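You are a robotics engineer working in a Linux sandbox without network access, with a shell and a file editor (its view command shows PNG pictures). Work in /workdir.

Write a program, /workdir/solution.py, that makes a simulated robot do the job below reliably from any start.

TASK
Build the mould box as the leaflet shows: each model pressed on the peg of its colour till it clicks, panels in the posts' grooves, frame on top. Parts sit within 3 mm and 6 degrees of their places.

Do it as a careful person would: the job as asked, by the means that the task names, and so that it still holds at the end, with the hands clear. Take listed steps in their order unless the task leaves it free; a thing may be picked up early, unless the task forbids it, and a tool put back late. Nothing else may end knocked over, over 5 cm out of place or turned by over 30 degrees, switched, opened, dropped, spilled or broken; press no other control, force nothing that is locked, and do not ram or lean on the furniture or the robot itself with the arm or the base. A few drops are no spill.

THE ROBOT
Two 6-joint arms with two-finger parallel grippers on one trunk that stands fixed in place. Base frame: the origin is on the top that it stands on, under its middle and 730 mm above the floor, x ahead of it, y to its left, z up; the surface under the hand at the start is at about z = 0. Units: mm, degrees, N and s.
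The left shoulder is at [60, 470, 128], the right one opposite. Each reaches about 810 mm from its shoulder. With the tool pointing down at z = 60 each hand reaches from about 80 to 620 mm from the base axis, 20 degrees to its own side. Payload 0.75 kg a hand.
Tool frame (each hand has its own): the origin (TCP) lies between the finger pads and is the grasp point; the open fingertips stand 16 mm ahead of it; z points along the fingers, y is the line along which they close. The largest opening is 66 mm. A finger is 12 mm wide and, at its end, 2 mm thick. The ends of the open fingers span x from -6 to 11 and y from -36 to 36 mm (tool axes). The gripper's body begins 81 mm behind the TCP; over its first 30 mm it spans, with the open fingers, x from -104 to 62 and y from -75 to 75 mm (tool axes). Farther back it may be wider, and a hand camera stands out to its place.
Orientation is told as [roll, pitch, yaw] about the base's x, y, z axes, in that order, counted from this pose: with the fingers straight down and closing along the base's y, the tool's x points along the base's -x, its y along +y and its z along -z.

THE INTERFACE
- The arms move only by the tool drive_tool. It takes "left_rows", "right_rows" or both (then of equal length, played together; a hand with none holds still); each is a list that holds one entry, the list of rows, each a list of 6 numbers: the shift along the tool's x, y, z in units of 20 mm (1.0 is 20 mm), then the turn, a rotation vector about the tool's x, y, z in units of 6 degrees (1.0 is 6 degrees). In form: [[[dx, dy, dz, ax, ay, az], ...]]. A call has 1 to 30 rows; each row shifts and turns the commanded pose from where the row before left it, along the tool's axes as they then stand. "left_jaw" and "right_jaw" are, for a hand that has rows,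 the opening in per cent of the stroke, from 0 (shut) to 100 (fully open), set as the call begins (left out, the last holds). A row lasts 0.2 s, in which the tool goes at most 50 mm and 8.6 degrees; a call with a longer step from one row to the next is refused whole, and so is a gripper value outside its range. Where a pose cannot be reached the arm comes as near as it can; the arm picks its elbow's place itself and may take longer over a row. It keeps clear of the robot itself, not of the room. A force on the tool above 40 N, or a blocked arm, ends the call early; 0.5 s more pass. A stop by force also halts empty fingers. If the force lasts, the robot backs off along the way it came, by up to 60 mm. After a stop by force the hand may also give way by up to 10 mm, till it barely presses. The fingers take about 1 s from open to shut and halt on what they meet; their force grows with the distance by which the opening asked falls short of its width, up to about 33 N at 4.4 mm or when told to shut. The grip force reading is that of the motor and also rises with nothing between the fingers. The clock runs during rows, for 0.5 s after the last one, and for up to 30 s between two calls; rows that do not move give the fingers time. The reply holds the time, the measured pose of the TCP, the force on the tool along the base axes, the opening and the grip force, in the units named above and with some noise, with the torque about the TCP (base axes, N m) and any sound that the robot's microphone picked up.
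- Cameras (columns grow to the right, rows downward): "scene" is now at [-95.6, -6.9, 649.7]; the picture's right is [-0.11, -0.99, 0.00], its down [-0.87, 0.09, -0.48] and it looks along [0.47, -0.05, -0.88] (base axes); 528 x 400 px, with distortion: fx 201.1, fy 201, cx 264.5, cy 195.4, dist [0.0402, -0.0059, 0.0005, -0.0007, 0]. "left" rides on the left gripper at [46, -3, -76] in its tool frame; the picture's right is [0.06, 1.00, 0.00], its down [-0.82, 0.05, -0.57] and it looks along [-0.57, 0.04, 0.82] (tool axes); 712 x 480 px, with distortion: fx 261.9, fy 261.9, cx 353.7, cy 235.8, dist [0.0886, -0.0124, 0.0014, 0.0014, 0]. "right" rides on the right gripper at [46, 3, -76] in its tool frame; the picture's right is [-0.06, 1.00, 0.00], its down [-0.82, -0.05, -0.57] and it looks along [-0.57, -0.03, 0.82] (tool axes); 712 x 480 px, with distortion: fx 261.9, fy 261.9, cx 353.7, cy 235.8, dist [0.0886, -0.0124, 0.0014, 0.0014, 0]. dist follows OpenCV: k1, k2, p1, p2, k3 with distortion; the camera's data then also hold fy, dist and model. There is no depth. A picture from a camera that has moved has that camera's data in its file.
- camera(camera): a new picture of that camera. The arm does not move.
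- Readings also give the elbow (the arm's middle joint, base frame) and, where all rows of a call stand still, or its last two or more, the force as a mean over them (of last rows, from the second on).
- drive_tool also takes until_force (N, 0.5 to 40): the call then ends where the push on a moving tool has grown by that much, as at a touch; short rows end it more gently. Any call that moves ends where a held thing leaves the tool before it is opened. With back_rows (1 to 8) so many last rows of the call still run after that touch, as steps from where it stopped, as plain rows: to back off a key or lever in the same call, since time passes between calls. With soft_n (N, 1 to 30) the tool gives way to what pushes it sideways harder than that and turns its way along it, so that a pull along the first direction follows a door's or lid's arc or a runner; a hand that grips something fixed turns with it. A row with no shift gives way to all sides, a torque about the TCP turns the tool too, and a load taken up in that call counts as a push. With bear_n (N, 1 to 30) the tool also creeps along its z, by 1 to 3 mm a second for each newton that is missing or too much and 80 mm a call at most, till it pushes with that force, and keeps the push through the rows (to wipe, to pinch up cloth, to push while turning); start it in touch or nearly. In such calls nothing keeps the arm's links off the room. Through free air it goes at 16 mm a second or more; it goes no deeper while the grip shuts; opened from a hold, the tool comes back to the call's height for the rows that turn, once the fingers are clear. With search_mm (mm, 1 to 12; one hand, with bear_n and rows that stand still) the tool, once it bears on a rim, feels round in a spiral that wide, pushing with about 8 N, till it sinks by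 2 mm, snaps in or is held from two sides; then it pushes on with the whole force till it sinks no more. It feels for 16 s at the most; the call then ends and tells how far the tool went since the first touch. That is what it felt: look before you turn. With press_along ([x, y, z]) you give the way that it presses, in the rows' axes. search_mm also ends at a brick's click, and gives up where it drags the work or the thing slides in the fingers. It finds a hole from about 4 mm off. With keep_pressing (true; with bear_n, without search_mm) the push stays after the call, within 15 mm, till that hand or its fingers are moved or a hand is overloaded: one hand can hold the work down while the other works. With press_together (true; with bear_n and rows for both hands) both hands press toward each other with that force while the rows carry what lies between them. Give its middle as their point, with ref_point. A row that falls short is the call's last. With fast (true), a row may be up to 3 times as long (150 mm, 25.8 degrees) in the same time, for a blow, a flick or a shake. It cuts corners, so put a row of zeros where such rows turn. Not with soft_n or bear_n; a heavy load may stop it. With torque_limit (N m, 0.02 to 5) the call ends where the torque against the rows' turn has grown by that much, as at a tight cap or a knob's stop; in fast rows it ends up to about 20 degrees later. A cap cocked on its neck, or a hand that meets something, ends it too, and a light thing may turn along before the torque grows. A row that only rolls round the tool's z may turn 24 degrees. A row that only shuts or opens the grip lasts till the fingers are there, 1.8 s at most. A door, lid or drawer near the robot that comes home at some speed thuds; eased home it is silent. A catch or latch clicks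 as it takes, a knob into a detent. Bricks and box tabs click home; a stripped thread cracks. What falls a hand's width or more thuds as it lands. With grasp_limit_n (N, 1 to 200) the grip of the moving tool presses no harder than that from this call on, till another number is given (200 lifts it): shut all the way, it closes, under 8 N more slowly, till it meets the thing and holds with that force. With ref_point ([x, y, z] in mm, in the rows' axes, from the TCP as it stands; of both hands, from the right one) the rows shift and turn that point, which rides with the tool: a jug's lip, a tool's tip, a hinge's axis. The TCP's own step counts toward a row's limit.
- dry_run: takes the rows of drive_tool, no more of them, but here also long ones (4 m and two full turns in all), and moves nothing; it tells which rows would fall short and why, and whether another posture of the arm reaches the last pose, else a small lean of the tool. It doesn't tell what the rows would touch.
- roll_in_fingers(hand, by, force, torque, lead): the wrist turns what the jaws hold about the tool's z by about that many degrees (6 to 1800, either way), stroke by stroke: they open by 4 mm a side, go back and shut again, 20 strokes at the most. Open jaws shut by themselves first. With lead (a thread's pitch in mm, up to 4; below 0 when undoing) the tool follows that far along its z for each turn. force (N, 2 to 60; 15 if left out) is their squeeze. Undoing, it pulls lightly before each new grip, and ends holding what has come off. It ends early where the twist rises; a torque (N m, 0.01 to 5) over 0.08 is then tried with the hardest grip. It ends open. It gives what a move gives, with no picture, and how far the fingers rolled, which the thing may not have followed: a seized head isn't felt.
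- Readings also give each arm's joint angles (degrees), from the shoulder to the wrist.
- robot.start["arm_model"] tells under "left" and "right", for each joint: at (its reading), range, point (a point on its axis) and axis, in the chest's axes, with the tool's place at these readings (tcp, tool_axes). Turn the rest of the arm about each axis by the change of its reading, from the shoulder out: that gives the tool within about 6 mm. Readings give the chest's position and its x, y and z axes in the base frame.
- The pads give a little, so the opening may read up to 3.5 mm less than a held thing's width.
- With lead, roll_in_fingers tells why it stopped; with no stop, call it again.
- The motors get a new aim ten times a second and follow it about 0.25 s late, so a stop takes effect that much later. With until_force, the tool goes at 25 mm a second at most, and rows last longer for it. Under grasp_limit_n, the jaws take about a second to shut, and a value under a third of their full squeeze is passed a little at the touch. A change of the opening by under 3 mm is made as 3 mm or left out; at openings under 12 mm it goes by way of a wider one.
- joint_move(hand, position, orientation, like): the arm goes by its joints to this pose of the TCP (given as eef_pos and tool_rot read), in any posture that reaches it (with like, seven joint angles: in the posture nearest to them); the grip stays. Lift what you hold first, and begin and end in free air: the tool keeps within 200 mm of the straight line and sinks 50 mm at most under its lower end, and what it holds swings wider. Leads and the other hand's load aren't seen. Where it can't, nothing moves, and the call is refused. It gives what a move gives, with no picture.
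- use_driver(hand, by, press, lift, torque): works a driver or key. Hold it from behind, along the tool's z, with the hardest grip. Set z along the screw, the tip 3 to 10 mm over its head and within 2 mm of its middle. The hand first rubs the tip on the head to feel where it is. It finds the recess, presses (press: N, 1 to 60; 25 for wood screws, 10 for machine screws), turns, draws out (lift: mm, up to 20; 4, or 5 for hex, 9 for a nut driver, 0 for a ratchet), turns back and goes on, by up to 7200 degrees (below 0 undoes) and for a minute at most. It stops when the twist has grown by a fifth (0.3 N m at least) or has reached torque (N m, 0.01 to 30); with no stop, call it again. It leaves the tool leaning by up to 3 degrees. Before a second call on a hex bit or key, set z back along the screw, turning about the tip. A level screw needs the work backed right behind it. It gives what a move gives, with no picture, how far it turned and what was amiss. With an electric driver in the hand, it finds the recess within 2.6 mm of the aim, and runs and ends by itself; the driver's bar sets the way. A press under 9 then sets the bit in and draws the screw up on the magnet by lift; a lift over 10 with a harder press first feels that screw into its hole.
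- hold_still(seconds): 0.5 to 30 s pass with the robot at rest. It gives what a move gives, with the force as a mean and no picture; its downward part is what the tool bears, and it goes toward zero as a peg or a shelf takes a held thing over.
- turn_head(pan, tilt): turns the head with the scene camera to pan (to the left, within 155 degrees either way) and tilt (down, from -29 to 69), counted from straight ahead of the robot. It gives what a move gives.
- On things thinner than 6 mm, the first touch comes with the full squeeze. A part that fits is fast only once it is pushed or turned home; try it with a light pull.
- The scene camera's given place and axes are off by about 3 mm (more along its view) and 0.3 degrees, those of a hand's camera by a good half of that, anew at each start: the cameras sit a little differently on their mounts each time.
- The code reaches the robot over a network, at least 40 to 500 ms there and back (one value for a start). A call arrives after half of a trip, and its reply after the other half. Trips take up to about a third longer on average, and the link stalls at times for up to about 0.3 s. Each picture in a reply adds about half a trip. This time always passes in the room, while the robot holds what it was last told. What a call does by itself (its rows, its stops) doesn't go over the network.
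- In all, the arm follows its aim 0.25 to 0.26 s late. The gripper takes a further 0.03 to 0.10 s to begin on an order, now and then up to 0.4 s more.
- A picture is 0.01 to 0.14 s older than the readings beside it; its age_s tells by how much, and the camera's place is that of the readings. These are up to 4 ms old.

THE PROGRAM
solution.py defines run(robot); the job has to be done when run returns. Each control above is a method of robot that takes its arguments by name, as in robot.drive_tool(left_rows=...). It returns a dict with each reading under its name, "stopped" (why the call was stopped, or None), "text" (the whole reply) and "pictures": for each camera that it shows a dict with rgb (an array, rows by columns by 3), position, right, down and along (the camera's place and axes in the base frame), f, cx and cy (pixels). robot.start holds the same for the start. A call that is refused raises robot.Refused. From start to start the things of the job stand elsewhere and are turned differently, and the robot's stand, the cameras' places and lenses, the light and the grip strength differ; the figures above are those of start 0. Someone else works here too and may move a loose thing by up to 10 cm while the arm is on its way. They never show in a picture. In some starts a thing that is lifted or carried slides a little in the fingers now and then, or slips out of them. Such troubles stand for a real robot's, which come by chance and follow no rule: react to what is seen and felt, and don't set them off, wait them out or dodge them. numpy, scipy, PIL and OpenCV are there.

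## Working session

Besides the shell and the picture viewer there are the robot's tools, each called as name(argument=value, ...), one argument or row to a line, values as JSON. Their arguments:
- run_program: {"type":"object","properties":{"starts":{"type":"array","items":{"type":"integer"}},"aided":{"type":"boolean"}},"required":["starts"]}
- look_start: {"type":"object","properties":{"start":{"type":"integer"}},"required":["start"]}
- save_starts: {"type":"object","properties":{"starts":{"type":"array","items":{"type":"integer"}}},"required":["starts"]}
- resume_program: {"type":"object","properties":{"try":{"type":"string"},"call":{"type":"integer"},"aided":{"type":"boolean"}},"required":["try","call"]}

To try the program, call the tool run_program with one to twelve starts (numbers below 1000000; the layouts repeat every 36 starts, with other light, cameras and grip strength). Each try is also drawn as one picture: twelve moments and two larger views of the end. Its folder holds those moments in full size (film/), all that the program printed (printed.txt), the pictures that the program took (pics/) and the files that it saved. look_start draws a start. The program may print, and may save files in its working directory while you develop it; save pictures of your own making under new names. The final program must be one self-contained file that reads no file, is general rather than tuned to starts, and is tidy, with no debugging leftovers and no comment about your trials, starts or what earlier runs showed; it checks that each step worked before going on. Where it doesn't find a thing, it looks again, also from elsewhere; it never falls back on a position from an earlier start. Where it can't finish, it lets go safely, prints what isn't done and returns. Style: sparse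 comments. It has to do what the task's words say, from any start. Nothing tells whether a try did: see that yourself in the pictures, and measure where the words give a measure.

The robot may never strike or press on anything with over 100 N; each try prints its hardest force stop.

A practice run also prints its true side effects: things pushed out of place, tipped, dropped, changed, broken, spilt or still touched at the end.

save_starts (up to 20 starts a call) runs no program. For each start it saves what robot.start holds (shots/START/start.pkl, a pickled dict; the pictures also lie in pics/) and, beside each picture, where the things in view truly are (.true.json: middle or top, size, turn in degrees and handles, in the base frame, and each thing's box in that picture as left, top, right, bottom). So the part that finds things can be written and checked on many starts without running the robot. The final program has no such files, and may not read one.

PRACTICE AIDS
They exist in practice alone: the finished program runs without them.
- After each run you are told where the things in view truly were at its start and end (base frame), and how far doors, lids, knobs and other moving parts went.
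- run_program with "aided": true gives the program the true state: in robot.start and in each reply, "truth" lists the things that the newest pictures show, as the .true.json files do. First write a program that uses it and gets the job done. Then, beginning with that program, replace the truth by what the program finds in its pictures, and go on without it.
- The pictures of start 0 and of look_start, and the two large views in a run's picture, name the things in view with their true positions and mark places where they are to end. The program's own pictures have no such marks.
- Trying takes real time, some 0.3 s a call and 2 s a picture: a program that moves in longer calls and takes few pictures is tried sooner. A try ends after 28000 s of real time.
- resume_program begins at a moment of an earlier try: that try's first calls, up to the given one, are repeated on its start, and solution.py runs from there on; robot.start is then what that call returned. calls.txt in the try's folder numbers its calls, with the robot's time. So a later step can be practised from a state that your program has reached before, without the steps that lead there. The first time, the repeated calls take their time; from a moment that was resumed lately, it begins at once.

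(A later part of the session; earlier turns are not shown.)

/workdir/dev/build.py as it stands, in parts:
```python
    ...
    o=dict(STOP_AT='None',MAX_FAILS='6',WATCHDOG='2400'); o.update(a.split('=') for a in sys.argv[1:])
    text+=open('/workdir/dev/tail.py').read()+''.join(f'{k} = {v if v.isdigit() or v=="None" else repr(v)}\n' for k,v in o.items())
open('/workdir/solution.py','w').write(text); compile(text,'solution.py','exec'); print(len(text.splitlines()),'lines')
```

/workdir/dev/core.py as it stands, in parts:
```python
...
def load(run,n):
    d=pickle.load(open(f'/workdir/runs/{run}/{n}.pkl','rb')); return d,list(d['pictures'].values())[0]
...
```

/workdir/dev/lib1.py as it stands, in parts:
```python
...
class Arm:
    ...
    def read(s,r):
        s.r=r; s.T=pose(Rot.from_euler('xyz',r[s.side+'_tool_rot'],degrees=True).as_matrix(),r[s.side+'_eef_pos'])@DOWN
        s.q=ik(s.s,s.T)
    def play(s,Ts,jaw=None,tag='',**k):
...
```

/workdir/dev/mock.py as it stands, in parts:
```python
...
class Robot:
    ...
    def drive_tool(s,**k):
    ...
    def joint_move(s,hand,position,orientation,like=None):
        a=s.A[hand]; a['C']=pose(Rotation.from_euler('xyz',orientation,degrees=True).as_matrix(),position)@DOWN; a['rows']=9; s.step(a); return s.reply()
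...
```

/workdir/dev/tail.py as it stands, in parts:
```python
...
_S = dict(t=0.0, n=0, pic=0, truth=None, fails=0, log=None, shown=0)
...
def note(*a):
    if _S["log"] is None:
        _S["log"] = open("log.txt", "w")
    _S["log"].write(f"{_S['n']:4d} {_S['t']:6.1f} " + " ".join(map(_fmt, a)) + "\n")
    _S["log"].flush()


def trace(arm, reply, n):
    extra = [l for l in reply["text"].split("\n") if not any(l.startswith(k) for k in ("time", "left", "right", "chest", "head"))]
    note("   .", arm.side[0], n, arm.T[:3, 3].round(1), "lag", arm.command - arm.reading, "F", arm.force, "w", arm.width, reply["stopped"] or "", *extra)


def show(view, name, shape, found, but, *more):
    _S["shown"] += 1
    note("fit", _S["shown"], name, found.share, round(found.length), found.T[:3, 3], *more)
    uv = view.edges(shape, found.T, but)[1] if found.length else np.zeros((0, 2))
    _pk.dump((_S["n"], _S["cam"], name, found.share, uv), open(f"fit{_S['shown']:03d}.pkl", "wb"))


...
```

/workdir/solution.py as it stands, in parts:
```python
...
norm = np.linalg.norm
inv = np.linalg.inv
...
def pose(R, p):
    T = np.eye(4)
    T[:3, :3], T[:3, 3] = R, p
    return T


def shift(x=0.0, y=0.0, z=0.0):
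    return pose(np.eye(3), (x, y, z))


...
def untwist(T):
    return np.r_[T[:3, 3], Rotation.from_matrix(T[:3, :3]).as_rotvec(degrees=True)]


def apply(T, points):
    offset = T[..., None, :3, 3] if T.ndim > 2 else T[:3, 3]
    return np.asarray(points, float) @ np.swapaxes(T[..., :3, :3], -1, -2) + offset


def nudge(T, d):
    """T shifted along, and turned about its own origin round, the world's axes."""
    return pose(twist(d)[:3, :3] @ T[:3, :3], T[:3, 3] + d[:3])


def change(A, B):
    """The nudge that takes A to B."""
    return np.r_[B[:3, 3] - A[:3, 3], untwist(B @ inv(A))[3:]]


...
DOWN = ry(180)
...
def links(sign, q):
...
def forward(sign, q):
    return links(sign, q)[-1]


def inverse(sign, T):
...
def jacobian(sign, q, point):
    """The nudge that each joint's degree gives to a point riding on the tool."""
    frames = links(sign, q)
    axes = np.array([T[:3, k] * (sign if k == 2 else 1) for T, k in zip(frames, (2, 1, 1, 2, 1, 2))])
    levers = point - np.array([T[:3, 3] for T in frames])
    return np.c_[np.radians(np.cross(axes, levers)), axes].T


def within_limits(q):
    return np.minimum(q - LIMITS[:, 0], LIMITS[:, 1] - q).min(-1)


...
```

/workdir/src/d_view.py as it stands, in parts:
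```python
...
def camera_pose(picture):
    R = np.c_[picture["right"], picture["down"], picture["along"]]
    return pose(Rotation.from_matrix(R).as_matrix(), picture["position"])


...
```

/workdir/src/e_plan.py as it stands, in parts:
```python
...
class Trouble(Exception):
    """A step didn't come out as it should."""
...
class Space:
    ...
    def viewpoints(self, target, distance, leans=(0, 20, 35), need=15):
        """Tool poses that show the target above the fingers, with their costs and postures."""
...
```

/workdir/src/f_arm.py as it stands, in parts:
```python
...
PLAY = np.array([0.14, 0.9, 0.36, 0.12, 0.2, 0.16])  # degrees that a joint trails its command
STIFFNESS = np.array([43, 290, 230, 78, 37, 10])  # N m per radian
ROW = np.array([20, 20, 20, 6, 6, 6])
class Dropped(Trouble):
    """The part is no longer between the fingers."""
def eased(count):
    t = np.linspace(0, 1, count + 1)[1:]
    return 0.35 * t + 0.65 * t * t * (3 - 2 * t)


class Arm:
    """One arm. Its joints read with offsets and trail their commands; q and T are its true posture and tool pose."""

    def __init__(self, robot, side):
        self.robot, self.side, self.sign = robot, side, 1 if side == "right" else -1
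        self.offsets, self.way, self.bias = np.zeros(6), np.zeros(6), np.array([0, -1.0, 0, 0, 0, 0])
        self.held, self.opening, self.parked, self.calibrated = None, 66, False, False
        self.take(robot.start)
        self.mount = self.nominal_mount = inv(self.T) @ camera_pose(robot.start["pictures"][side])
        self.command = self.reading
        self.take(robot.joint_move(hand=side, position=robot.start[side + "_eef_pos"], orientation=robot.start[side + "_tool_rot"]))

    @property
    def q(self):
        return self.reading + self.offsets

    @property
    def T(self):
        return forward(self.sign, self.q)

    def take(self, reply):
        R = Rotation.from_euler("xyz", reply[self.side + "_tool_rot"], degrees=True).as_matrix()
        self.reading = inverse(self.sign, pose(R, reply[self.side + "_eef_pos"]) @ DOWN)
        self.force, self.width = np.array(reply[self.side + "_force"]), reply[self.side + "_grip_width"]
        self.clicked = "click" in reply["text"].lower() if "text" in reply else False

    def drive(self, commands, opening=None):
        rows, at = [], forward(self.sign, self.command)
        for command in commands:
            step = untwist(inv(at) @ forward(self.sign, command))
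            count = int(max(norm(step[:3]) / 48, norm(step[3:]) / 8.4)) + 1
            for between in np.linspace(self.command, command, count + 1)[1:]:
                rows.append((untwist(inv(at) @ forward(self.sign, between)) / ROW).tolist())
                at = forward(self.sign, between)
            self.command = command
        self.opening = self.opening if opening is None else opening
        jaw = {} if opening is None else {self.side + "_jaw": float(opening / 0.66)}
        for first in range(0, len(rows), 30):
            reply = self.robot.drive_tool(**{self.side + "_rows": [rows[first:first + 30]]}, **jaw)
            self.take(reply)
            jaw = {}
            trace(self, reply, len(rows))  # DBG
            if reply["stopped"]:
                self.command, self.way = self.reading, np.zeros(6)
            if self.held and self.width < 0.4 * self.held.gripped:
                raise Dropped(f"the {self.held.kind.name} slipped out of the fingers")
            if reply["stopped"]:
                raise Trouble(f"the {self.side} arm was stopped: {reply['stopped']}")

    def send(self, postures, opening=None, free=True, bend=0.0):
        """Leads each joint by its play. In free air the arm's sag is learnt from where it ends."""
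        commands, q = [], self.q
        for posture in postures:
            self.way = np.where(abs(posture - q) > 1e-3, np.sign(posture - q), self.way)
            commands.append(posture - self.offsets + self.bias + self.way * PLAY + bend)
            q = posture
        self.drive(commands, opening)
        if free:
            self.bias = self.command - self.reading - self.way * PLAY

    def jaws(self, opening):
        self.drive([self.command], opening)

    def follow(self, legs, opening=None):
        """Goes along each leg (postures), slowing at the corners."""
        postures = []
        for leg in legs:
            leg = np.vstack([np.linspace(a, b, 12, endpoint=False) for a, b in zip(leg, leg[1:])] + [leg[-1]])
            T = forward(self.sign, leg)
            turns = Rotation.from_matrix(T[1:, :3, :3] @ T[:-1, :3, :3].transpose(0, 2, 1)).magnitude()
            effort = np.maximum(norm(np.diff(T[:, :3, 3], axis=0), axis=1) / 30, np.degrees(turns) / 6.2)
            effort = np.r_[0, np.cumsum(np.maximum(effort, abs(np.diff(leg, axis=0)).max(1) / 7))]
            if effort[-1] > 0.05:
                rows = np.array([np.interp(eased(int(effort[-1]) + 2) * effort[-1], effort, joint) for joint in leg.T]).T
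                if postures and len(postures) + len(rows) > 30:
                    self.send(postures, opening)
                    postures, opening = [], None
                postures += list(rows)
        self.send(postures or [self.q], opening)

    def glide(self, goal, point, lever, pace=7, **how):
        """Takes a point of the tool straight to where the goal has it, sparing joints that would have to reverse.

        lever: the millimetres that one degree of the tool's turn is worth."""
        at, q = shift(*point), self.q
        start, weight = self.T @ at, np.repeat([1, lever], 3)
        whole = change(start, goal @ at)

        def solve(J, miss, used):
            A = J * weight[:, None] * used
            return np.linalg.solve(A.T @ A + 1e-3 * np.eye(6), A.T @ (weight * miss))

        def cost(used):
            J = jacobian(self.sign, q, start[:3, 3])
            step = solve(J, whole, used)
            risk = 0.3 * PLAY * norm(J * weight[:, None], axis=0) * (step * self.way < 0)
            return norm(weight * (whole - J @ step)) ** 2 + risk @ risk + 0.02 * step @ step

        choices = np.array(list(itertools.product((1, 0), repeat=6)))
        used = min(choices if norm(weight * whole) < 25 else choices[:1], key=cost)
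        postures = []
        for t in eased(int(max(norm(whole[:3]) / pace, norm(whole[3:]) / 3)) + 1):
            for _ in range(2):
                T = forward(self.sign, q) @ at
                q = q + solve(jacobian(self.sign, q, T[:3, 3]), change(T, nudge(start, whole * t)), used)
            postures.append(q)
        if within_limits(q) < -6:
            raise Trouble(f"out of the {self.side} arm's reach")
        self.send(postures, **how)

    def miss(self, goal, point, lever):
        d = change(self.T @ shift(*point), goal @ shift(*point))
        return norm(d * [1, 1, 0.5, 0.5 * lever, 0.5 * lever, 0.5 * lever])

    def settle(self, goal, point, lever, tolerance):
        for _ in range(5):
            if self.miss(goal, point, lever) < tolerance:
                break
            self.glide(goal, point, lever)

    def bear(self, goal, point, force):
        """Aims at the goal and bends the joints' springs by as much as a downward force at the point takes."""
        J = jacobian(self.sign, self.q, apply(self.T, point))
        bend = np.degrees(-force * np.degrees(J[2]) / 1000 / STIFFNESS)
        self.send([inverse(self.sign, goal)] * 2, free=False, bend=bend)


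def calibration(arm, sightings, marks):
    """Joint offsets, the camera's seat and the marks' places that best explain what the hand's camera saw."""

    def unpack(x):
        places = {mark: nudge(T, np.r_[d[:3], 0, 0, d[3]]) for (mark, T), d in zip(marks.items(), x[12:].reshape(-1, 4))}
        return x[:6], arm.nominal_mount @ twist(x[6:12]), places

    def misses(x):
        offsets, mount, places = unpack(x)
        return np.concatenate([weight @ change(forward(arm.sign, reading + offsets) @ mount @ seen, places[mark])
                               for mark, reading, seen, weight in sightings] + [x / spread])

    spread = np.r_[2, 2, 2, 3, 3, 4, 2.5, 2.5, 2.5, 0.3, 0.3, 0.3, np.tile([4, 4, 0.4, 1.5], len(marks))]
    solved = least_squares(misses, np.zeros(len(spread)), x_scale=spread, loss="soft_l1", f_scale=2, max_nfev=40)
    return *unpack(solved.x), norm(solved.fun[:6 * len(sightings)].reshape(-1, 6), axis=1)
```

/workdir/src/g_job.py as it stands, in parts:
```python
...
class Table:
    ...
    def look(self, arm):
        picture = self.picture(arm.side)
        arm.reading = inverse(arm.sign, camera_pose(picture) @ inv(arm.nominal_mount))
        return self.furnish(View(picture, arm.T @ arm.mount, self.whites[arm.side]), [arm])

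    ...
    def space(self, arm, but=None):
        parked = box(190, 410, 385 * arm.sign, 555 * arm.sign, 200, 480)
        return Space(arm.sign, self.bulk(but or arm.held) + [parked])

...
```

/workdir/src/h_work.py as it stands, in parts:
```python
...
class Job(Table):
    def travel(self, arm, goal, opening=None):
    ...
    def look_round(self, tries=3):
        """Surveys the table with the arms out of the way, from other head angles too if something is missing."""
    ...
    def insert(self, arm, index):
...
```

```bash
cd /workdir
python3 - <<'E'
s=open('src/f_arm.py').read()
a=s.index('class Arm:'); b=s.index('def calibration(')
new='''class Arm:
    """One arm. Its joints read with offsets and trail their commands; q and T are its true posture and tool pose."""

    def __init__(self, robot, side):
        self.robot, self.side, self.sign = robot, side, 1 if side == "right" else -1
        self.offsets, self.bias, self.play = np.zeros(6), np.zeros(6), PLAY.copy()
        self.doubt = np.array([np.diag([0.02 + 0.05 * p * p, 0.03 * p * p]) for p in PLAY])
        self.held, self.opening, self.parked, self.calibrated = None, 66, False, False
        self.take(robot.start)
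        facing = (inv(self.T) @ camera_pose(robot.start["pictures"][side]))[:3, :3]
        self.mount = self.nominal_mount = pose(facing, (46.5, 2.8 * self.sign, -76))
        self.command = inverse(self.sign, self.told)
        self.take(robot.joint_move(hand=side, position=robot.start[side + "_eef_pos"], orientation=robot.start[side + "_tool_rot"]))

    @property
    def q(self):
        return self.reading + self.offsets

    @property
    def T(self):
        return forward(self.sign, self.q)

    def take(self, reply):
        """Merges the told pose and the told joint angles into one reading."""
        R = Rotation.from_euler("xyz", reply[self.side + "_tool_rot"], degrees=True).as_matrix()
        self.told = pose(R, reply[self.side + "_eef_pos"]) @ DOWN
        q = np.delete(reply[self.side + "_joint angles"], 2)
        J, weight = jacobian(self.sign, q, self.told[:3, 3]), np.repeat([0.15, 0.2], 3)
        miss = change(forward(self.sign, q), self.told)
        self.reading = q + np.linalg.solve(J.T @ (J * weight[:, None]) + np.eye(6), J.T @ (weight * miss))
        self.force = np.array(reply.get(self.side + "_mean force", reply[self.side + "_force"]))
        self.width, self.clicked = reply[self.side + "_grip_width"], "click" in reply.get("text", "").lower()

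    def drive(self, commands, opening=None):
        rows, at = [], forward(self.sign, self.command)
        for command in commands:
            step = untwist(inv(at) @ forward(self.sign, command))
            count = int(max(norm(step[:3]) / 48, norm(step[3:]) / 8.4)) + 1
            for between in np.linspace(self.command, command, count + 1)[1:]:
                rows.append((untwist(inv(at) @ forward(self.sign, between)) / ROW).round(7).tolist())
                at = forward(self.sign, between)
            self.command = command
        self.opening = self.opening if opening is None else opening
        jaw = {} if opening is None else {self.side + "_jaw": float(opening / 0.66)}
        for first in range(0, len(rows), 30):
            reply = self.robot.drive_tool(**{self.side + "_rows": [rows[first:first + 30]]}, **jaw)
            self.take(reply)
            jaw = {}
            trace(self, reply, len(rows))  # DBG
            if reply["stopped"]:
                self.command = inverse(self.sign, self.told)
            if self.held and self.width < 0.4 * self.held.gripped:
                raise Dropped(f"the {self.held.kind.name} slipped out of the fingers")
            if reply["stopped"]:
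                raise Trouble(f"the {self.side} arm was stopped: {reply['stopped']}")

    def holding(self, q):
        """The command that keeps a posture, in the middle of each joint's play."""
        _, shoulder, elbow, _, wrist, tool = links(1, q * [0, 1, 1, 1, 1, 0])
        reach = np.diff([T[0, 3] for T in (shoulder, elbow, wrist, tool)]) / 1000
        return q - self.offsets + self.bias + SAG @ reach

    def send(self, postures, opening=None, free=True, bend=0.0):
        """Passes through the postures with each joint led by its play, and takes the lead back at the end.

        The robot solves for its joints anew only on a step of some length, which a jog within the shoulder's play gives it."""
        commands, way, steps = [], np.zeros(6), np.diff([self.q, *postures], axis=0)
        for posture, step in zip(postures, steps):
            way = np.where(abs(step) > 2e-3, np.sign(step), way)
            commands.append(self.holding(posture) + way * self.play + bend)
        last = commands.pop()
        jog = np.eye(6)[1] * (way[1] or 1) * 2.4 / norm(jacobian(self.sign, posture, forward(self.sign, posture)[:3, 3])[:3, 1])
        self.drive(commands + [last - jog, last, last, last - way * self.play], opening)
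        lags(self, last - self.reading, way, steps, free, posture)  # DBG
        if free:
            self.learn(posture - self.q, way, steps)

    def learn(self, short, way, steps):
        """Corrects each joint's sag and play by how far it fell short."""
        gone = abs(steps.sum(0))
        for j in np.flatnonzero(way):
            doubt = self.doubt[j] + np.diag([1, 0.25]) * (0.05 + PLAY[j]) ** 2 * (0.002 + min(norm(gone), 60) / 1500)
            H = np.array([1, way[j]])
            gain = doubt @ H / (H @ doubt @ H + 0.04 ** 2 + (0.06 * steps[-1, j]) ** 2)
            self.doubt[j] = doubt - np.outer(gain, H @ doubt)
            self.bias[j], self.play[j] = np.array([self.bias[j], self.play[j]]) + gain * np.clip(short[j], -0.6, 0.6)
        self.play = np.clip(self.play, 0.3 * PLAY, 2 * PLAY)

    def jaws(self, opening):
        self.drive([self.command], opening)

    def follow(self, legs, opening=None):
        """Goes along each leg (postures), slowing at the corners."""
        postures = []
        for leg in legs:
            leg = np.vstack([np.linspace(a, b, 12, endpoint=False) for a, b in zip(leg, leg[1:])] + [leg[-1]])
            T = forward(self.sign, leg)
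            turns = Rotation.from_matrix(T[1:, :3, :3] @ T[:-1, :3, :3].transpose(0, 2, 1)).magnitude()
            effort = np.maximum(norm(np.diff(T[:, :3, 3], axis=0), axis=1) / 30, np.degrees(turns) / 6.2)
            effort = np.r_[0, np.cumsum(np.maximum(effort, abs(np.diff(leg, axis=0)).max(1) / 7))]
            if effort[-1] > 0.05:
                postures += list(np.array([np.interp(eased(int(effort[-1]) + 2) * effort[-1], effort, joint) for joint in leg.T]).T)
        self.send(postures or [self.q], opening)

    def glide(self, goal, point, weight, pace=7, **how):
        """Takes a point of the tool straight to where the goal has it, sparing joints whose help isn't worth their play.

        weight: what a millimetre along, and a degree round, each of the world's axes counts for."""
        at, q, weight = shift(*point), self.q, np.array(weight)
        start = self.T @ at
        whole = change(start, goal @ at)

        def solve(J, miss, used):
            A = J * weight[:, None] * used
            return np.linalg.solve(A.T @ A + 1e-3 * np.eye(6), A.T @ (weight * miss))

        def cost(used):
            step, risk = solve(J, whole, used), SCATTER * norm(J * weight[:, None], axis=0) * used
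            return norm(weight * (whole - J @ step)) ** 2 + risk @ risk + 0.02 * step @ step

        J, choices = jacobian(self.sign, q, start[:3, 3]), np.array(list(itertools.product((1, 0), repeat=6)))
        used = min(choices if norm(weight * whole) < 25 else choices[:1], key=cost)
        postures = []
        for t in eased(int(max(norm(whole[:3]) / pace, norm(whole[3:]) / 3)) + 1):
            for _ in range(2):
                T = forward(self.sign, q) @ at
                q = q + solve(jacobian(self.sign, q, T[:3, 3]), change(T, nudge(start, whole * t)), used)
            postures.append(q)
        if within_limits(q) < -6:
            raise Trouble(f"out of the {self.side} arm's reach")
        self.send(postures, **how)

    def miss(self, goal, point, weight):
        return norm(change(self.T @ shift(*point), goal @ shift(*point)) * weight)

    def settle(self, goal, point, weight, tolerance):
        for _ in range(4):
            if self.miss(goal, point, weight) < tolerance:
                break
            self.glide(goal, point, weight)

    def bear(self, goal, point, force):
        """Aims at the goal and bends the joints' springs by as much as a downward force at the point takes."""
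        J = jacobian(self.sign, self.q, apply(self.T, point))
        bend = np.degrees(-force * np.degrees(J[2]) / 1000 / STIFFNESS)
        self.send([inverse(self.sign, goal)], free=False, bend=bend)


'''
s=s[:a]+new+s[b:]
s=s.replace('''STIFFNESS =''','''SCATTER = np.array([0.04, 0.07, 0.05, 0.05, 0.06, 0.06])  # how far it ends from where it is sent
SAG = np.array([[0, 0, 0], [-2.0, -2.0, -2.0], [0, 0, 0], [0, 0, 0], [0, 0, 0], [0, 0, 0]])  # per metre that upper arm, forearm and hand reach out
STIFFNESS =''')
s=s.replace("spread = np.r_[2, 2, 2, 3, 3, 4, 2.5, 2.5, 2.5,","spread = np.r_[2, 2, 2, 3, 3, 4, 1.5, 1.5, 2.2,")
open('src/f_arm.py','w').write(s)
s=open('src/g_job.py').read()
s=s.replace("        arm.reading = inverse(arm.sign, camera_pose(picture) @ inv(arm.nominal_mount))\n","")
open('src/g_job.py','w').write(s)
s=open('dev/tail.py').read()
s=s.replace('''def show(''','''def lags(arm, lag, way, steps, free, posture):
    _pk.dump((arm.sign, _S["n"], arm.reading, lag, way, steps.sum(0), steps[-1], free, posture - arm.q, arm.bias.copy(), arm.play.copy(), arm.force), _S.setdefault("lags", None) or _S.__setitem__("lags", open("lags.pkl", "wb")) or _S["lags"])
    _S["lags"].flush()
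    note("   . short", posture - arm.q, "way", way.astype(int), "cart", change(arm.T, forward(arm.sign, posture)))


def show(''')
s=s.replace('''"lag", arm.command - arm.reading, ''','')
open('dev/tail.py','w').write(s)
E
cat > dev/exp2.py <<'E'
def run(robot):
    job=Job(robot); job.look_round(1)
    random=np.random.default_rng(int(abs(robot.start['right_eef_pos'][0])*10))
    for arm in job.arms:
        job.use(arm.sign); space=job.space(arm)
        for _ in range(9):
            for _ in range(20):
                P,Q=space.viewpoints(np.array([random.uniform(100,430),-arm.sign*random.uniform(-100,400),60.]),random.uniform(50,90),(0,20,35,48),30)
                if len(P): break
            T=P[random.integers(len(P))]
            job.travel(arm,T)
            for d in ([0,0,-6,0,0,0],[.8,0,-4,0,0,0],[0,1,0,0,0,0],[-1,-.5,0,0,0,0],[0,0,5,0,0,0],random.normal(size=6)*[2,2,2,1,1,1],random.normal(size=6)*[2,2,2,1,1,1]):
                goal=nudge(arm.T,np.array(d,float)); arm.glide(goal,(0,0,0),(1,1,.4,.4,.4,.4)); note('miss',np.array(d),change(arm.T,goal))
E
cat src/*.py dev/exp2.py dev/tail.py > solution.py; echo 'STOP_AT=None;MAX_FAILS=1;WATCHDOG=900' >> solution.py; cat dev/mock.py
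```

```text
import sys,runpy,time
sys.path.insert(0,'/workdir/dev')
from plantest import *
COL={'base':(112,112,114),'post':(50,53,58),'cask':(95,70,135),'buoy':(135,50,45),'capstan':(140,122,55),'long panel':(45,78,100),'short panel':(45,78,100),'frame':(145,72,40),'slotted block':(125,98,65),'leaflet':(150,150,150)}
def facets(h):
    H=ConvexHull(h); return h[H.simplices],H.equations[:,:3]
_F={}
def render(cam,pic,items):
    k=2; w,h=pic['rgb'].shape[1::-1]; im=np.full((h*k,w*k,3),160,np.uint8); back=inv(cam)
    def poly(P,c):
        p=apply(back,P); out=[]
        for a,b in zip(p,np.roll(p,-1,0)):
            if a[2]>10: out.append(a)
            if (a[2]>10)!=(b[2]>10): out.append(a+(b-a)*(10-a[2])/(b[2]-a[2]))
        if len(out)<3: return
        p=np.array(out); uv=((p[:,:2]/p[:,2:]*[pic['f'],pic['fy']]+[pic['cx'],pic['cy']])+.5)*k-.5
        cv2.fillConvexPoly(im,(np.clip(uv,-3e4,3e4)*16).astype(np.int32),tuple(map(float,c)),cv2.LINE_8,4)
    poly(np.c_[rectangle(180,330,270,0),np.zeros(4)],(75,115,95))
    todo=[]
    for layer,T,hull,c in items:
        key=id(hull)
        if key not in _F: _F[key]=(hull,*facets(hull))
        _,tri,n=_F[key]; tri=tri@T[:3,:3].T+T[:3,3]; n=n@T[:3,:3].T
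        d=norm(tri.mean((0,1))-cam[:3,3]); vis=((cam[:3,3]-tri[:,0])*n).sum(1)>0
        for t,m in zip(tri[vis],n[vis]): todo.append(((layer,m[2]>.9 if layer==0 else 0,-d),t,np.array(c)*(.72+.28*m@[.25,.35,.9])))
    for _,t,c in sorted(todo,key=lambda e:e[0]): poly(t,c)
    im=cv2.resize(im,(w,h),interpolation=cv2.INTER_AREA)+np.random.normal(0,1.2,(h,w,3))
    return np.clip(im,0,255).astype(np.uint8)
DISCS=[(np.vstack([circle(12,z,24,x)[:,:3] for z in(0,.4)]),COL[n]) for x,n in((-38,'buoy'),(0,'cask'),(38,'capstan'))]
FLOOR=block(-95,95,-75,75,-15,-10); lean=ry(26.5)
BARS=[apply(lean,block(-.5,0,*e)) for e in[(y-1.5,y+1.5,14,276) for y in(-101,1,102)]+[(-200,200,144.5,147.5),(-194,-106,34,106)]]
class Robot:
    class Refused(Exception): pass
    def __init__(s,st,faults=''):
        s.first,_=start(st%36); s.W=world(st%36); s.rng=np.random.default_rng(st); s.faults=faults; s.t=0; s.n=0; s.text=''
        s.A={}
        for h,sg in(('left',-1),('right',1)):
            T=pose(Rotation.from_euler('xyz',s.first[h+'_tool_rot'],degrees=True).as_matrix(),s.first[h+'_eef_pos'])@DOWN
            s.A[h]=dict(sg=sg,C=T,q=inverse(sg,T),off=s.rng.normal(size=6)*[1,1,1,1.5,1.5,2.5],nom=inv(T)@camera_pose(s.first['pictures'][h]),err=twist(s.rng.normal(size=6)*[1.5,1.5,1.5,.15,.15,.15]),w=66.,held=None)
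        s.base=[w for w in s.W if w[0] is BASE][0]
        s.start=s.reply(); s.start['pictures']={c:s.shot(c) for c in('scene','left','right')}
    def true(s,a): return forward(a['sg'],a['q']+a['off'])
    def shot(s,c):
        pic=dict(s.first['pictures'][c]); pic['dist']=np.zeros(5); items=[]
        if c=='scene': cam=camera_pose(pic)
        else:
            a=s.A[c]; T=forward(a['sg'],a['q'])@a['nom']; cam=s.true(a)@a['nom']@a['err']
            pic.update(position=T[:3,3],right=T[:3,0],down=T[:3,1],along=T[:3,2]); items+=[(4,s.true(a),h,(35,35,35)) for h in finger_shape(max(a['w'],0)).hulls]
        for k,T,_ in s.W:
            items+=[(0 if k in(BASE,LEAFLET,RACK) else 2,T,h,COL[k.name]) for h in k.shape.hulls]
            if k is BASE: items+=[(-1,T,FLOOR,(95,95,95))]+[(1,T,h,c) for h,c in DISCS]
            if k is LEAFLET: items+=[(1,T,h,(70,70,70)) for h in BARS]
        pic['rgb']=render(cam,pic,items); return pic
    def reply(s,stopped=None):
        r=dict(time=round(s.t,1),stopped=stopped,text=s.text,pictures={}); s.text=''
        for h,a in s.A.items():
            T=forward(a['sg'],a['q']); r[h+'_eef_pos']=list(T[:3,3].round(1)); r[h+'_tool_rot']=list(Rotation.from_matrix((T@DOWN)[:3,:3]).as_euler('xyz',degrees=True).round(1))
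            r[h+'_force']=[0,0,0]; r[h+'_grip_width']=a['w']
        return r
    def sunk(s,w):
        k,T,_=w; b=inv(s.base[1]); low=apply(T,k.shape.corners)[:,2].min()
        for S in k.seats:
            d=apply(b@T,k.shape.middle)-apply(S,k.shape.middle)
            if norm(d[:2])<1.3: return -d[2],True
            if norm(d[:2])<9: return k.entry-d[2],False
        return -low,False
    def step(s,a):
        c=inverse(a['sg'],a['C'])+[0,1,0,0,0,0]
        assert within_limits(c)>-9,('limit',c)
        old=a['q']; a['q']=np.clip(old,c-PLAY*1.08,c+PLAY*1.08)+s.rng.normal(size=6)*.01
        if a['held']:
            w,local=a['held']; was=w[1]; w[1]=s.true(a)@local; d,seat=s.sunk(w)
            if d>0 and w[1][2,3]<was[2,3]+.5 and not a.get('fresh'):
                if seat and w[0] in MODELS and d>3: s.text='sound: click'
                T=shift(z=d)@s.true(a)
                if d>2.5 and a['rows']<3: T=pose(a['T0'][:3,:3],np.r_[a['T0'][:2,3],T[2,3]]); w[1]=T@local; T=shift(z=s.sunk(w)[0])@T
                a['q']=inverse(a['sg'],T)-a['off']; w[1]=s.true(a)@local
    def drive_tool(s,**k):
        s.n+=1; s.t+=.7; stopped=None
        for h,a in s.A.items():
            rows=k.get(h+'_rows',[[]])[0]; assert len(rows)<=30; a['rows']=len(rows); a['T0']=s.true(a)
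            if h+'_jaw' in k:
                assert 0<=k[h+'_jaw']<=100.0001
                a['w']=k[h+'_jaw']*.66; a['held']=None; T=s.true(a)
                if a['w']==0:
                    for w in s.W:
                        p=apply(inv(w[1])@T,[2.5,0,11])
                        if w[0].grips and Bulk(w[0].bulk).gap(p[None,None],np.zeros(1))[0]<2:
                            g=min(((norm(change(S@g.T,inv(w[1])@T)),i,S@g.T,g) for i,(S,g) in enumerate(itertools.product(w[0].same,w[0].grips))))
                            e=untwist(inv(T)@w[1]@g[2]); 
                            if w[0] not in MODELS: w[1]=T@twist(e*[1,0,1,0,1,0])@inv(g[2])
                            a['held']=(w,inv(T)@w[1]); a['w']=g[3].width-1; a['fresh']=True; break
            for row in rows:
                d=np.array(row)*ROW; assert norm(d[:3])<=50 and norm(d[3:])<=8.6,d
                a['C']=a['C']@twist(d); s.t+=.2; s.step(a)
            if rows and h+'_jaw' not in k: a['fresh']=False
            if a['held'] and len(rows)>8:
                w,local=a['held']
                if 's' in s.faults and s.rng.random()<.15: print('MOCK slide',w[0].name); a['held']=(w,shift(s.rng.normal()*2,0,4)@ry(s.rng.normal()*4)@local); s.step(a)
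                if 'd' in s.faults and s.rng.random()<.1:
                    B=Bulk(bulk(s.W,w)+PLINTHS)
                    for _ in range(200):
                        p=w[1][:3,3]*[1,1,0]+s.rng.normal(size=3)*[50,50,0]
                        if B.gap(p[None,None]+[0,0,8],np.array([w[0].shape.radius]))[0]>0: break
                    w[1]=shift(*p)@rz(s.rng.random()*360)@w[0].rests[0 if w[0] in MODELS else -1]; a['held']=None; a['w']=0; stopped='the held thing left'; print('MOCK drop',w[0].name,p)
            if 'm' in s.faults and len(rows)>8 and s.rng.random()<.02:
                loose=[w for w in s.W if w[0] in MODELS+[POST,FRAME,BASE] and not any(b['held'] and b['held'][0] is w for b in s.A.values()) and (w is s.base or norm(w[1][:2,3]-s.base[1][:2,3])>100)]
                w=loose[s.rng.integers(len(loose))]; fam=[v for v in s.W if v is w or w is s.base and norm(v[1][:2,3]-w[1][:2,3])<90 and not any(b['held'] and b['held'][0] is v for b in s.A.values())]
                B=Bulk(MAST+PLINTHS+SURROUNDINGS+[p for v in s.W if not any(v is f for f in fam) for p in moved(v[1],v[0].bulk)])
                for _ in range(30):
                    M=shift(*s.rng.uniform(-70,70,2))
                    if B.gap(apply(M@w[1],w[0].shape.corners)[None],np.zeros(1))[0]>15:
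                        for v in fam: v[1]=M@v[1]
                        print('MOCK move',w[0].name,M[:2,3]); break
        return s.reply(stopped)
    def joint_move(s,hand,position,orientation,like=None):
        a=s.A[hand]; a['C']=pose(Rotation.from_euler('xyz',orientation,degrees=True).as_matrix(),position)@DOWN; a['rows']=9; s.step(a); return s.reply()
    def hold_still(s,seconds): return s.reply()
    def turn_head(s,pan,tilt): return s.reply()
    def camera(s,camera):
        s.n+=1; p=s.shot(camera); cv2.imwrite(f'pics/{s.n:03d}_{camera}.png',p['rgb'][...,::-1]); return {'pictures':{camera:p}}
if __name__=='__main__':
    st=int(sys.argv[1]); d=f'/tmp/mock{st}'; os.system(f'rm -rf {d}; mkdir -p {d}/pics'); os.chdir(d)
    r=Robot(st,''.join(sys.argv[2:])); runpy.run_path('/workdir/solution.py')['run'](r)
    for k,T,_ in r.W:
        if k.seats: print(k.name,min(norm(apply(inv(r.base[1])@T,k.shape.middle)-apply(S,k.shape.middle)) for S in k.seats).round(1),end='; ')
```

```bash
cd /workdir && python3 - <<'E'
s=open('dev/mock.py').read()
s=s.replace("r[h+'_force']=[0,0,0];","r[h+'_force']=[0,0,0]; r[h+'_joint angles']=list(np.insert(a['q'],2,0).round(1));")
open('dev/mock.py','w').write(s)
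E
timeout -s INT 300 python3 dev/mock.py 1 2>&1 | tail -5; tail -12 /tmp/mock1/log.txt | cut -c1-200
```

```text
calls 164 sim 348.6 real 11 cpu 14
post 130.8; post 318.3; post 272.5; post 263.4; short panel 218.5; short panel 202.1; long panel 225.5; long panel 233.7; frame 231.6; buoy 313.2; cask 384.0; capstan 320.6;  161  344.1    . l 4 [168.8 -10.7 106.6] F [0 0 0] w 66.00  
 161  344.1    . short [ 0.02 -0.01  0.01 -0.07 -0.01 -0.  ] way [ 0  0  1  1 -1  0] cart [-0.05  0.07 -0.11  0.02 -0.06 -0.03]
 161  344.1 miss [-1.  -0.5  0.   0.   0.   0. ] [-0.07  0.06 -0.11  0.12 -0.44 -0.2 ]
 162  345.6    . l 4 [168.6 -10.7 111.8] F [0 0 0] w 66.00  
 162  345.6    . short [-0.03  0.04 -0.01  0.02 -0.01 -0.02] way [ 0 -1  0  0  1  1] cart [ 0.28  0.   -0.28  0.    0.03  0.03]
 162  345.6 miss [0 0 5 0 0 0] [ 0.25 -0.03 -0.25  0.2   0.28 -0.18]
 163  347.1    . l 4 [169.7 -13.7 117.3] F [0 0 0] w 66.00  
 163  347.1    . short [ 0.01  0.02  0.02 -0.02  0.01 -0.01] way [ 0 -1  0  0 -1  1] cart [-0.07  0.11 -0.27  0.04  0.01 -0.02]
 163  347.1 miss [ 0.89 -2.97  5.18  0.81 -1.25  1.81] [-0.22  0.05 -0.27  0.35 -0.49 -0.34]
 164  348.6    . l 4 [170.  -13.8 118.3] F [0 0 0] w 66.00  
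 164  348.6    . short [-0.01  0.03 -0.02 -0.03  0.03 -0.05] way [ 0  0 -1 -1  1  1] cart [ 0.14  0.12 -0.17  0.   -0.   -0.05]
 164  348.6 miss [ 0.4  -0.    0.82  1.37 -0.63  0.75] [ 0.11  0.1  -0.16  0.23 -0.52 -0.28]
```

run_program(
  starts=[1,6,13],
  aided=true,
)

```text
start 1: the program ran to its end; ended at 352 s after 164 calls; force stops 0; side effects: none; picture: runs/013_start1/film.png
truly, at the start (base frame, mm): mould base middle [334.0, -52.0, 12.0], turned -141.0 degrees; corner post middle [122.0, -23.0, 36.0], turned 98.0 degrees; corner post middle [281.0, 340.0, 36.0], turned -9.0 degrees; corner post middle [256.0, 284.0, 36.0], turned 139.0 degrees; corner post middle [65.0, 132.0, 36.0], turned 153.0 degrees; short side panel middle [350.0, 207.0, 34.0], turned -111.0 degrees; short side panel middle [383.0, 194.0, 34.0], turned -111.0 degrees; long side panel middle [417.0, 181.0, 34.0], turned -111.0 degrees; long side panel middle [450.0, 168.0, 34.0], turned -111.0 degrees; tie frame middle [402.0, -263.0, 6.0], turned -3.0 degrees; model buoy middle [121.0, -225.0, 13.0], turned -64.0 degrees; model cask middle [315.0, -435.0, 11.0], turned -6.0 degrees; model capstan middle [428.0, -371.0, 12.0], turned 53.0 degrees; slotted block middle [400.0, 188.0, 11.0], turned -111.0 degrees; mould box leaflet middle [614.0, 15.0, 133.0], turned -92.0 degrees; silicone tub middle [650.0, -370.0, 65.0], turned -90.0 degrees
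truly, at the end (base frame, mm): mould base middle [280.0, 23.0, 12.0], turned -140.0 degrees; corner post middle [122.0, -23.0, 36.0], turned 98.0 degrees; corner post middle [281.0, 340.0, 36.0], turned -9.0 degrees; corner post middle [256.0, 284.0, 36.0], turned 139.0 degrees; corner post middle [65.0, 132.0, 36.0], turned 153.0 degrees; short side panel middle [350.0, 207.0, 34.0], turned -111.0 degrees; short side panel middle [383.0, 194.0, 34.0], turned -111.0 degrees; long side panel middle [417.0, 181.0, 34.0], turned -111.0 degrees; long side panel middle [450.0, 168.0, 34.0], turned -111.0 degrees; tie frame middle [402.0, -263.0, 6.0], turned -3.0 degrees; model buoy middle [121.0, -225.0, 13.0], turned -64.0 degrees; model cask middle [315.0, -435.0, 11.0], turned -6.0 degrees; model capstan middle [428.0, -371.0, 12.0], turned 53.0 degrees; slotted block middle [400.0, 188.0, 11.0], turned -111.0 degrees; silicone tub middle [650.0, -470.0, 65.0], turned -90.0 degrees; silicone tub middle [650.0, -370.0, 65.0], turned -90.0 degrees
calls 164 sim 351.8 real 330 cpu 11

start 6: the program ran to its end; ended at 347 s after 158 calls; force stops 0; side effects: none; picture: runs/013_start6/film.png
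truly, at the start (base frame, mm): mould base middle [332.0, -46.0, 12.0], turned -19.0 degrees; corner post middle [16.0, 213.0, 36.0], turned -69.0 degrees; corner post middle [434.0, 265.0, 36.0], turned -69.0 degrees; corner post middle [188.0, 203.0, 36.0], turned 58.0 degrees; corner post middle [209.0, 263.0, 36.0], turned 79.0 degrees; short side panel middle [265.0, 211.0, 34.0], turned -88.0 degrees; short side panel middle [301.0, 212.0, 34.0], turned -88.0 degrees; long side panel middle [337.0, 214.0, 34.0], turned -88.0 degrees; long side panel middle [373.0, 215.0, 34.0], turned -88.0 degrees; tie frame middle [321.0, -298.0, 6.0], turned 137.0 degrees; model buoy middle [99.0, -211.0, 13.0], turned 19.0 degrees; model cask middle [23.0, -193.0, 11.0], turned -172.0 degrees; model capstan middle [138.0, -132.0, 12.0], turned -84.0 degrees; slotted block middle [319.0, 213.0, 11.0], turned -88.0 degrees; mould box leaflet middle [565.0, -4.0, 133.0], turned -91.0 degrees; silicone tub middle [600.0, -320.0, 65.0], turned -90.0 degrees
truly, at the end (base frame, mm): mould base middle [332.0, -46.0, 12.0], turned -19.0 degrees; corner post middle [16.0, 213.0, 36.0], turned -69.0 degrees; corner post middle [434.0, 265.0, 36.0], turned -69.0 degrees; corner post middle [188.0, 203.0, 36.0], turned 58.0 degrees; corner post middle [209.0, 263.0, 36.0], turned 79.0 degrees; short side panel middle [265.0, 211.0, 34.0], turned -88.0 degrees; short side panel middle [301.0, 212.0, 34.0], turned -88.0 degrees; long side panel middle [337.0, 214.0, 34.0], turned -88.0 degrees; long side panel middle [373.0, 215.0, 34.0], turned -88.0 degrees; tie frame middle [321.0, -298.0, 6.0], turned 137.0 degrees; model buoy middle [99.0, -211.0, 13.0], turned 19.0 degrees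; model cask middle [23.0, -193.0, 11.0], turned -172.0 degrees; model capstan middle [138.0, -132.0, 12.0], turned -84.0 degrees; wheelhouse roof middle [195.0, 525.0, 9.0], turned -100.0 degrees; wheelhouse middle [185.0, 615.0, 15.0], turned -78.0 degrees; anchor windlass middle [365.0, 535.0, 12.0], turned -104.0 degrees
calls 158 sim 346.7 real 321 cpu 11

start 13: the program ran to its end; ended at 360 s after 162 calls; force stops 0; side effects: none; picture: runs/013_start13/film.png
truly, at the start (base frame, mm): mould base middle [201.0, 39.0, 12.0], turned -117.0 degrees; corner post middle [399.0, 7.0, 36.0], turned 124.0 degrees; corner post middle [442.0, 251.0, 36.0], turned -162.0 degrees; corner post middle [394.0, 349.0, 36.0], turned -43.0 degrees; corner post middle [427.0, 155.0, 36.0], turned 50.0 degrees; short side panel middle [270.0, 228.0, 34.0], turned -83.0 degrees; short side panel middle [306.0, 233.0, 34.0], turned -83.0 degrees; long side panel middle [341.0, 237.0, 34.0], turned -83.0 degrees; long side panel middle [377.0, 241.0, 34.0], turned -83.0 degrees; tie frame middle [275.0, -210.0, 6.0], turned 92.0 degrees; model buoy middle [139.0, -243.0, 13.0], turned -154.0 degrees; model cask middle [414.0, -251.0, 11.0], turned 155.0 degrees; model capstan middle [88.0, -309.0, 12.0], turned -12.0 degrees; slotted block middle [323.0, 235.0, 11.0], turned -83.0 degrees; mould box leaflet middle [578.0, -19.0, 133.0], turned -94.0 degrees; model paint pot middle [662.0, 356.0, 24.0], turned -78.0 degrees
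truly, at the end (base frame, mm): mould base middle [201.0, 39.0, 12.0], turned -117.0 degrees; corner post middle [399.0, 7.0, 36.0], turned 124.0 degrees; corner post middle [442.0, 251.0, 36.0], turned -162.0 degrees; corner post middle [394.0, 349.0, 36.0], turned -43.0 degrees; corner post middle [427.0, 155.0, 36.0], turned 50.0 degrees; short side panel middle [270.0, 228.0, 34.0], turned -83.0 degrees; short side panel middle [306.0, 233.0, 34.0], turned -83.0 degrees; long side panel middle [341.0, 237.0, 34.0], turned -83.0 degrees; long side panel middle [377.0, 241.0, 34.0], turned -83.0 degrees; tie frame middle [275.0, -210.0, 6.0], turned 92.0 degrees; model buoy middle [139.0, -243.0, 13.0], turned -154.0 degrees; model cask middle [414.0, -251.0, 11.0], turned 155.0 degrees; model capstan middle [88.0, -309.0, 12.0], turned -12.0 degrees; slotted block middle [323.0, 235.0, 11.0], turned -83.0 degrees; mould box leaflet middle [578.0, -19.0, 133.0], turned -94.0 degrees; model paint pot middle [662.0, 356.0, 24.0], turned -78.0 degrees
calls 162 sim 359.9 real 335 cpu 13
```

```bash
cd /workdir/dev && cat > lag1.py <<'E'
from core import *
def lagsof(run):
    f=open(f'/workdir/runs/{run}/lags.pkl','rb'); out=[]
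    try:
        for _ in range(100000): out.append(pickle.load(f))
    except Exception: pass
    return out
if __name__=='__main__':
  for run in sys.argv[1:]:
    L=lagsof(run)
    for sign in (1,-1):
        D=[l for l in L if l[0]==sign and abs(l[5]).max()<8 and l[7]]
        q=np.array([l[2] for l in D]); lag=np.array([l[3] for l in D]); way=np.array([l[4] for l in D]); st=np.array([l[5] for l in D]); short=np.array([l[8] for l in D])
        fr=[links(1,x*[0,1,1,1,1,0]) for x in q]
        reach=np.array([np.diff([F[i][0,3] for i in(1,2,4,5)])/1000 for F in fr])
        print(run,sign,len(D))
        for j in range(6):
            k=(way[:,j]!=0)&(abs(st[:,j]-short[:,j])>.08)
            g=np.array([jacobian(1,x,forward(1,x)[:3,3])[2,j]*57.3/1000 for x in q])
            X=reach if j==1 else reach[:,1:] if j==2 else g[:,None] if j in(3,4) else np.zeros((len(q),0))
            A=np.c_[np.ones(len(q)),way[:,j],st[:,j],X][k]; x=np.linalg.lstsq(A,lag[k,j],rcond=None)[0]
            print('  j',j,k.sum(),'const,play,step,grav',x,'res',(lag[k,j]-A@x).std().round(3),'short rms',np.sqrt((short[way[:,j]!=0,j]**2).mean()).round(3),'idle',np.sqrt((short[way[:,j]==0,j]**2).mean()).round(3))
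E
python3 lag1.py 013_start1 013_start6 013_start13; grep miss ../runs/013_start1/log.txt | sed -n 15,50p
```

```text
013_start1 1 63
  j 0 12 const,play,step,grav [-0.15  0.23 -0.06] res 0.064 short rms 0.092 idle 0.021
  j 1 28 const,play,step,grav [-0.03  1.27 -0.17 -3.06 -2.62 -1.57] res 0.131 short rms 0.235 idle 0.033
  j 2 22 const,play,step,grav [-2.86  0.2  -0.01  8.2  -0.46] res 0.35 short rms 0.391 idle 0.21
  j 3 37 const,play,step,grav [ 0.01  0.15 -0.05  1.77] res 0.117 short rms 0.14 idle 0.079
  j 4 50 const,play,step,grav [0.07 0.04 0.05 1.13] res 0.207 short rms 0.233 idle 0.139
  j 5 35 const,play,step,grav [-0.01  0.1   0.05] res 0.151 short rms 0.151 idle 0.145
013_start1 -1 63
  j 0 13 const,play,step,grav [-0.07  0.1   0.04] res 0.06 short rms 0.09 idle 0.064
  j 1 35 const,play,step,grav [ 0.29  0.89  0.21 -2.99 -3.8  -1.32] res 0.215 short rms 0.296 idle 0.145
  j 2 21 const,play,step,grav [ 1.9   0.32  0.09 -8.1  -1.02] res 0.219 short rms 0.201 idle 0.067
  j 3 34 const,play,step,grav [0.05 0.11 0.12 1.6 ] res 0.173 short rms 0.212 idle 0.101
  j 4 41 const,play,step,grav [0.13 0.07 0.05 0.75] res 0.126 short rms 0.159 idle 0.145
  j 5 48 const,play,step,grav [ 0.04 -0.01  0.17] res 0.238 short rms 0.233 idle 0.101
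013_start6 1 63
  j 0 7 const,play,step,grav [-0.11 -0.06  0.55] res 0.092 short rms 0.191 idle 0.038
  j 1 37 const,play,step,grav [-0.3   1.15  0.03 -2.23 -2.19 -0.28] res 0.172 short rms 0.196 idle 0.025
  j 2 12 const,play,step,grav [ 0.12  0.43  0.15 -2.06 -0.51] res 0.239 short rms 0.34 idle 0.059
  j 3 41 const,play,step,grav [-0.01  0.06  0.07  2.85] res 0.238 short rms 0.293 idle 0.201
  j 4 38 const,play,step,grav [0.02 0.06 0.04 1.12] res 0.151 short rms 0.167 idle 0.178
  j 5 45 const,play,step,grav [-0.01  0.19 -0.03] res 0.236 short rms 0.252 idle 0.321
013_start6 -1 63
  j 0 11 const,play,step,grav [-0.03  0.03  0.05] res 0.114 short rms 0.202 idle 0.097
  j 1 38 const,play,step,grav [ 0.81  1.06 -0.02 -3.38 -5.28  1.2 ] res 0.202 short rms 0.268 idle 0.037
  j 2 17 const,play,step,grav [-1.35  0.46 -0.15  3.18 -2.39] res 0.162 short rms 0.249 idle 0.148
  j 3 34 const,play,step,grav [-0.06  0.15 -0.    2.46] res 0.165 short rms 0.163 idle 0.151
  j 4 39 const,play,step,grav [ 0.01  0.17 -0.05  0.76] res 0.13 short rms 0.143 idle 0.158
  j 5 46 const,play,step,grav [0.03 0.1  0.05] res 0.218 short rms 0.239 idle 0.153
013_start13 1 63
  j 0 12 const,play,step,grav [0.02 0.12 0.03] res 0.146 short rms 0.168 idle 0.086
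  j 1 37 const,play,step,grav [-1.25  1.15 -0.08 -3.84  2.83  0.31] res 0.272 short rms 0.326 idle 0.035
  j 2 14 const,play,step,grav [  3.27   0.34  -0.07 -14.02  -0.77] res 0.275 short rms 0.279 idle 0.203
  j 3 39 const,play,step,grav [0.1  0.17 0.06 3.26] res 0.177 short rms 0.195 idle 0.153
  j 4 45 const,play,step,grav [0.03 0.13 0.05 0.18] res 0.191 short rms 0.184 idle 0.125
  j 5 47 const,play,step,grav [-0.04  0.11  0.03] res 0.16 short rms 0.176 idle 0.273
013_start13 -1 63
  j 0 19 const,play,step,grav [-0.05  0.06  0.04] res 0.096 short rms 0.107 idle 0.063
  j 1 40 const,play,step,grav [-0.05  0.97  0.08 -2.91 -2.5  -0.98] res 0.203 short rms 0.247 idle 0.026
  j 2 21 const,play,step,grav [ 0.87  0.37  0.07 -4.77  0.74] res 0.12 short rms 0.151 idle 0.051
  j 3 29 const,play,step,grav [ 0.14  0.03  0.14 -0.31] res 0.282 short rms 0.248 idle 0.174
  j 4 37 const,play,step,grav [0.07 0.11 0.03 1.34] res 0.145 short rms 0.188 idle 0.188
  j 5 38 const,play,step,grav [-0.06  0.09  0.1 ] res 0.329 short rms 0.264 idle 0.274
  26   58.3 miss [ 0  0 -6  0  0  0] [ 0.28  0.15  3.56  0.87 -0.18 -0.39]
  27   59.8 miss [ 0.8  0.  -4.   0.   0.   0. ] [-0.28  0.14 -0.03 -0.14  0.31  0.19]
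  28   61.3 miss [0 1 0 0 0 0] [ 0.59 -0.68 -0.42 -0.42 -0.18  0.24]
  29   62.7 miss [-1.  -0.5  0.   0.   0.   0. ] [-0.9   0.03  0.52  0.09 -0.04  0.02]
  30   64.2 miss [0 0 5 0 0 0] [ 0.2   0.82  2.22 -0.04 -0.02  0.03]
  31   65.7 miss [-3.11 -1.65  0.1  -0.32 -1.04  0.24] [ 0.71  0.13 -1.33  0.06  0.08 -0.08]
  32   67.1 miss [-0.29  1.01 -1.55  0.95 -1.6   0.76] [-0.68  0.71 -0.71  1.    0.23  0.01]
  35   79.4 miss [ 0  0 -6  0  0  0] [-0.08  0.46 -0.67  0.82 -0.34 -0.08]
  36   80.8 miss [ 0.8  0.  -4.   0.   0.   0. ] [-0.73 -0.73 -0.73  0.27  0.32 -0.19]
  37   82.3 miss [0 1 0 0 0 0] [-0.31  0.36  0.03 -0.29  0.17 -0.14]
  38   83.8 miss [-1.  -0.5  0.   0.   0.   0. ] [-0.22 -0.19  0.18  0.12 -0.21  0.05]
  39   85.3 miss [0 0 5 0 0 0] [ 0.55 -0.04 -3.42 -1.12  0.53 -0.01]
  40   86.7 miss [ 0.78 -0.49 -3.75 -1.01 -2.25  0.42] [ 0.13  0.82  1.11  0.43 -0.97 -0.47]
  41   88.2 miss [-0.7   4.33 -0.15 -0.36  0.9   0.34] [ 1.14  1.25  1.55  0.29 -0.26 -0.08]
  44   99.2 miss [ 0  0 -6  0  0  0] [ 0.71 -0.16  1.74  0.9  -0.51  0.02]
  45  100.6 miss [ 0.8  0.  -4.   0.   0.   0. ] [ 0.92 -0.21 -2.14  0.03 -0.11  0.03]
  46  102.1 miss [0 1 0 0 0 0] [ 0.49 -0.91  0.5  -0.57 -0.12 -0.04]
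  47  103.6 miss [-1.  -0.5  0.   0.   0.   0. ] [-0.01  0.39  0.01  0.25 -0.29  0.04]
  48  105.0 miss [0 0 5 0 0 0] [ 0.    0.54  3.31 -0.07  0.03  0.01]
  49  106.5 miss [ 0.43  2.66  1.59  0.33 -1.33 -1.21] [-0.49  1.09 -0.07  0.24 -0.04 -0.15]
  50  108.0 miss [ 0.24 -1.69 -1.55  2.4   1.4  -0.33] [ 0.71  0.36  0.4   0.17 -0.02 -0.34]
  52  114.0 miss [ 0  0 -6  0  0  0] [ 0.69  0.56 -0.99  0.33 -0.25 -0.72]
  53  115.5 miss [ 0.8  0.  -4.   0.   0.   0. ] [-0.56 -0.48 -1.24 -0.05  0.34 -0.15]
  54  117.0 miss [0 1 0 0 0 0] [-0.25  0.75  0.04 -0.14  0.18 -0.07]
  55  118.5 miss [-1.  -0.5  0.   0.   0.   0. ] [-0.69 -0.19  0.31  0.05 -0.06 -0.  ]
  56  119.9 miss [0 0 5 0 0 0] [ 0.48 -0.1  -0.5  -0.46  0.22  0.03]
  57  121.4 miss [ 0.44 -3.29 -2.94 -1.11  2.07 -0.8 ] [ 1.52 -0.03  0.02 -0.02 -0.11  0.05]
  58  122.8 miss [-0.55 -0.57  0.04 -0.14  1.72  0.17] [ 1.23 -0.22  0.05 -0.43  0.07  0.28]
  61  135.4 miss [ 0  0 -6  0  0  0] [ 0.7   0.39  0.48  0.44 -0.5   0.5 ]
  62  136.9 miss [ 0.8  0.  -4.   0.   0.   0. ] [ 0.37 -0.3  -0.14  0.23 -0.01  0.03]
  63  138.3 miss [0 1 0 0 0 0] [ 0.99  0.37  1.7  -0.39 -0.2   0.12]
  64  139.8 miss [-1.  -0.5  0.   0.   0.   0. ] [ 0.22  0.42  0.43  0.17 -0.36  0.12]
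  65  141.3 miss [0 0 5 0 0 0] [ 0.32  0.93  1.79 -0.02  0.07  0.11]
  66  142.7 miss [ 1.18 -0.21  2.52 -0.77 -0.67 -0.95] [-0.07  0.43  0.34 -0.61 -0.36 -0.36]
  67  144.2 miss [-0.74  1.97  2.47  0.01  0.83  1.81] [ 0.08 -0.77 -0.59  0.09  0.42  0.08]
  69  152.2 miss [ 0  0 -6  0  0  0] [ 0.12  0.54 -0.28  0.16  0.03 -0.06]
```

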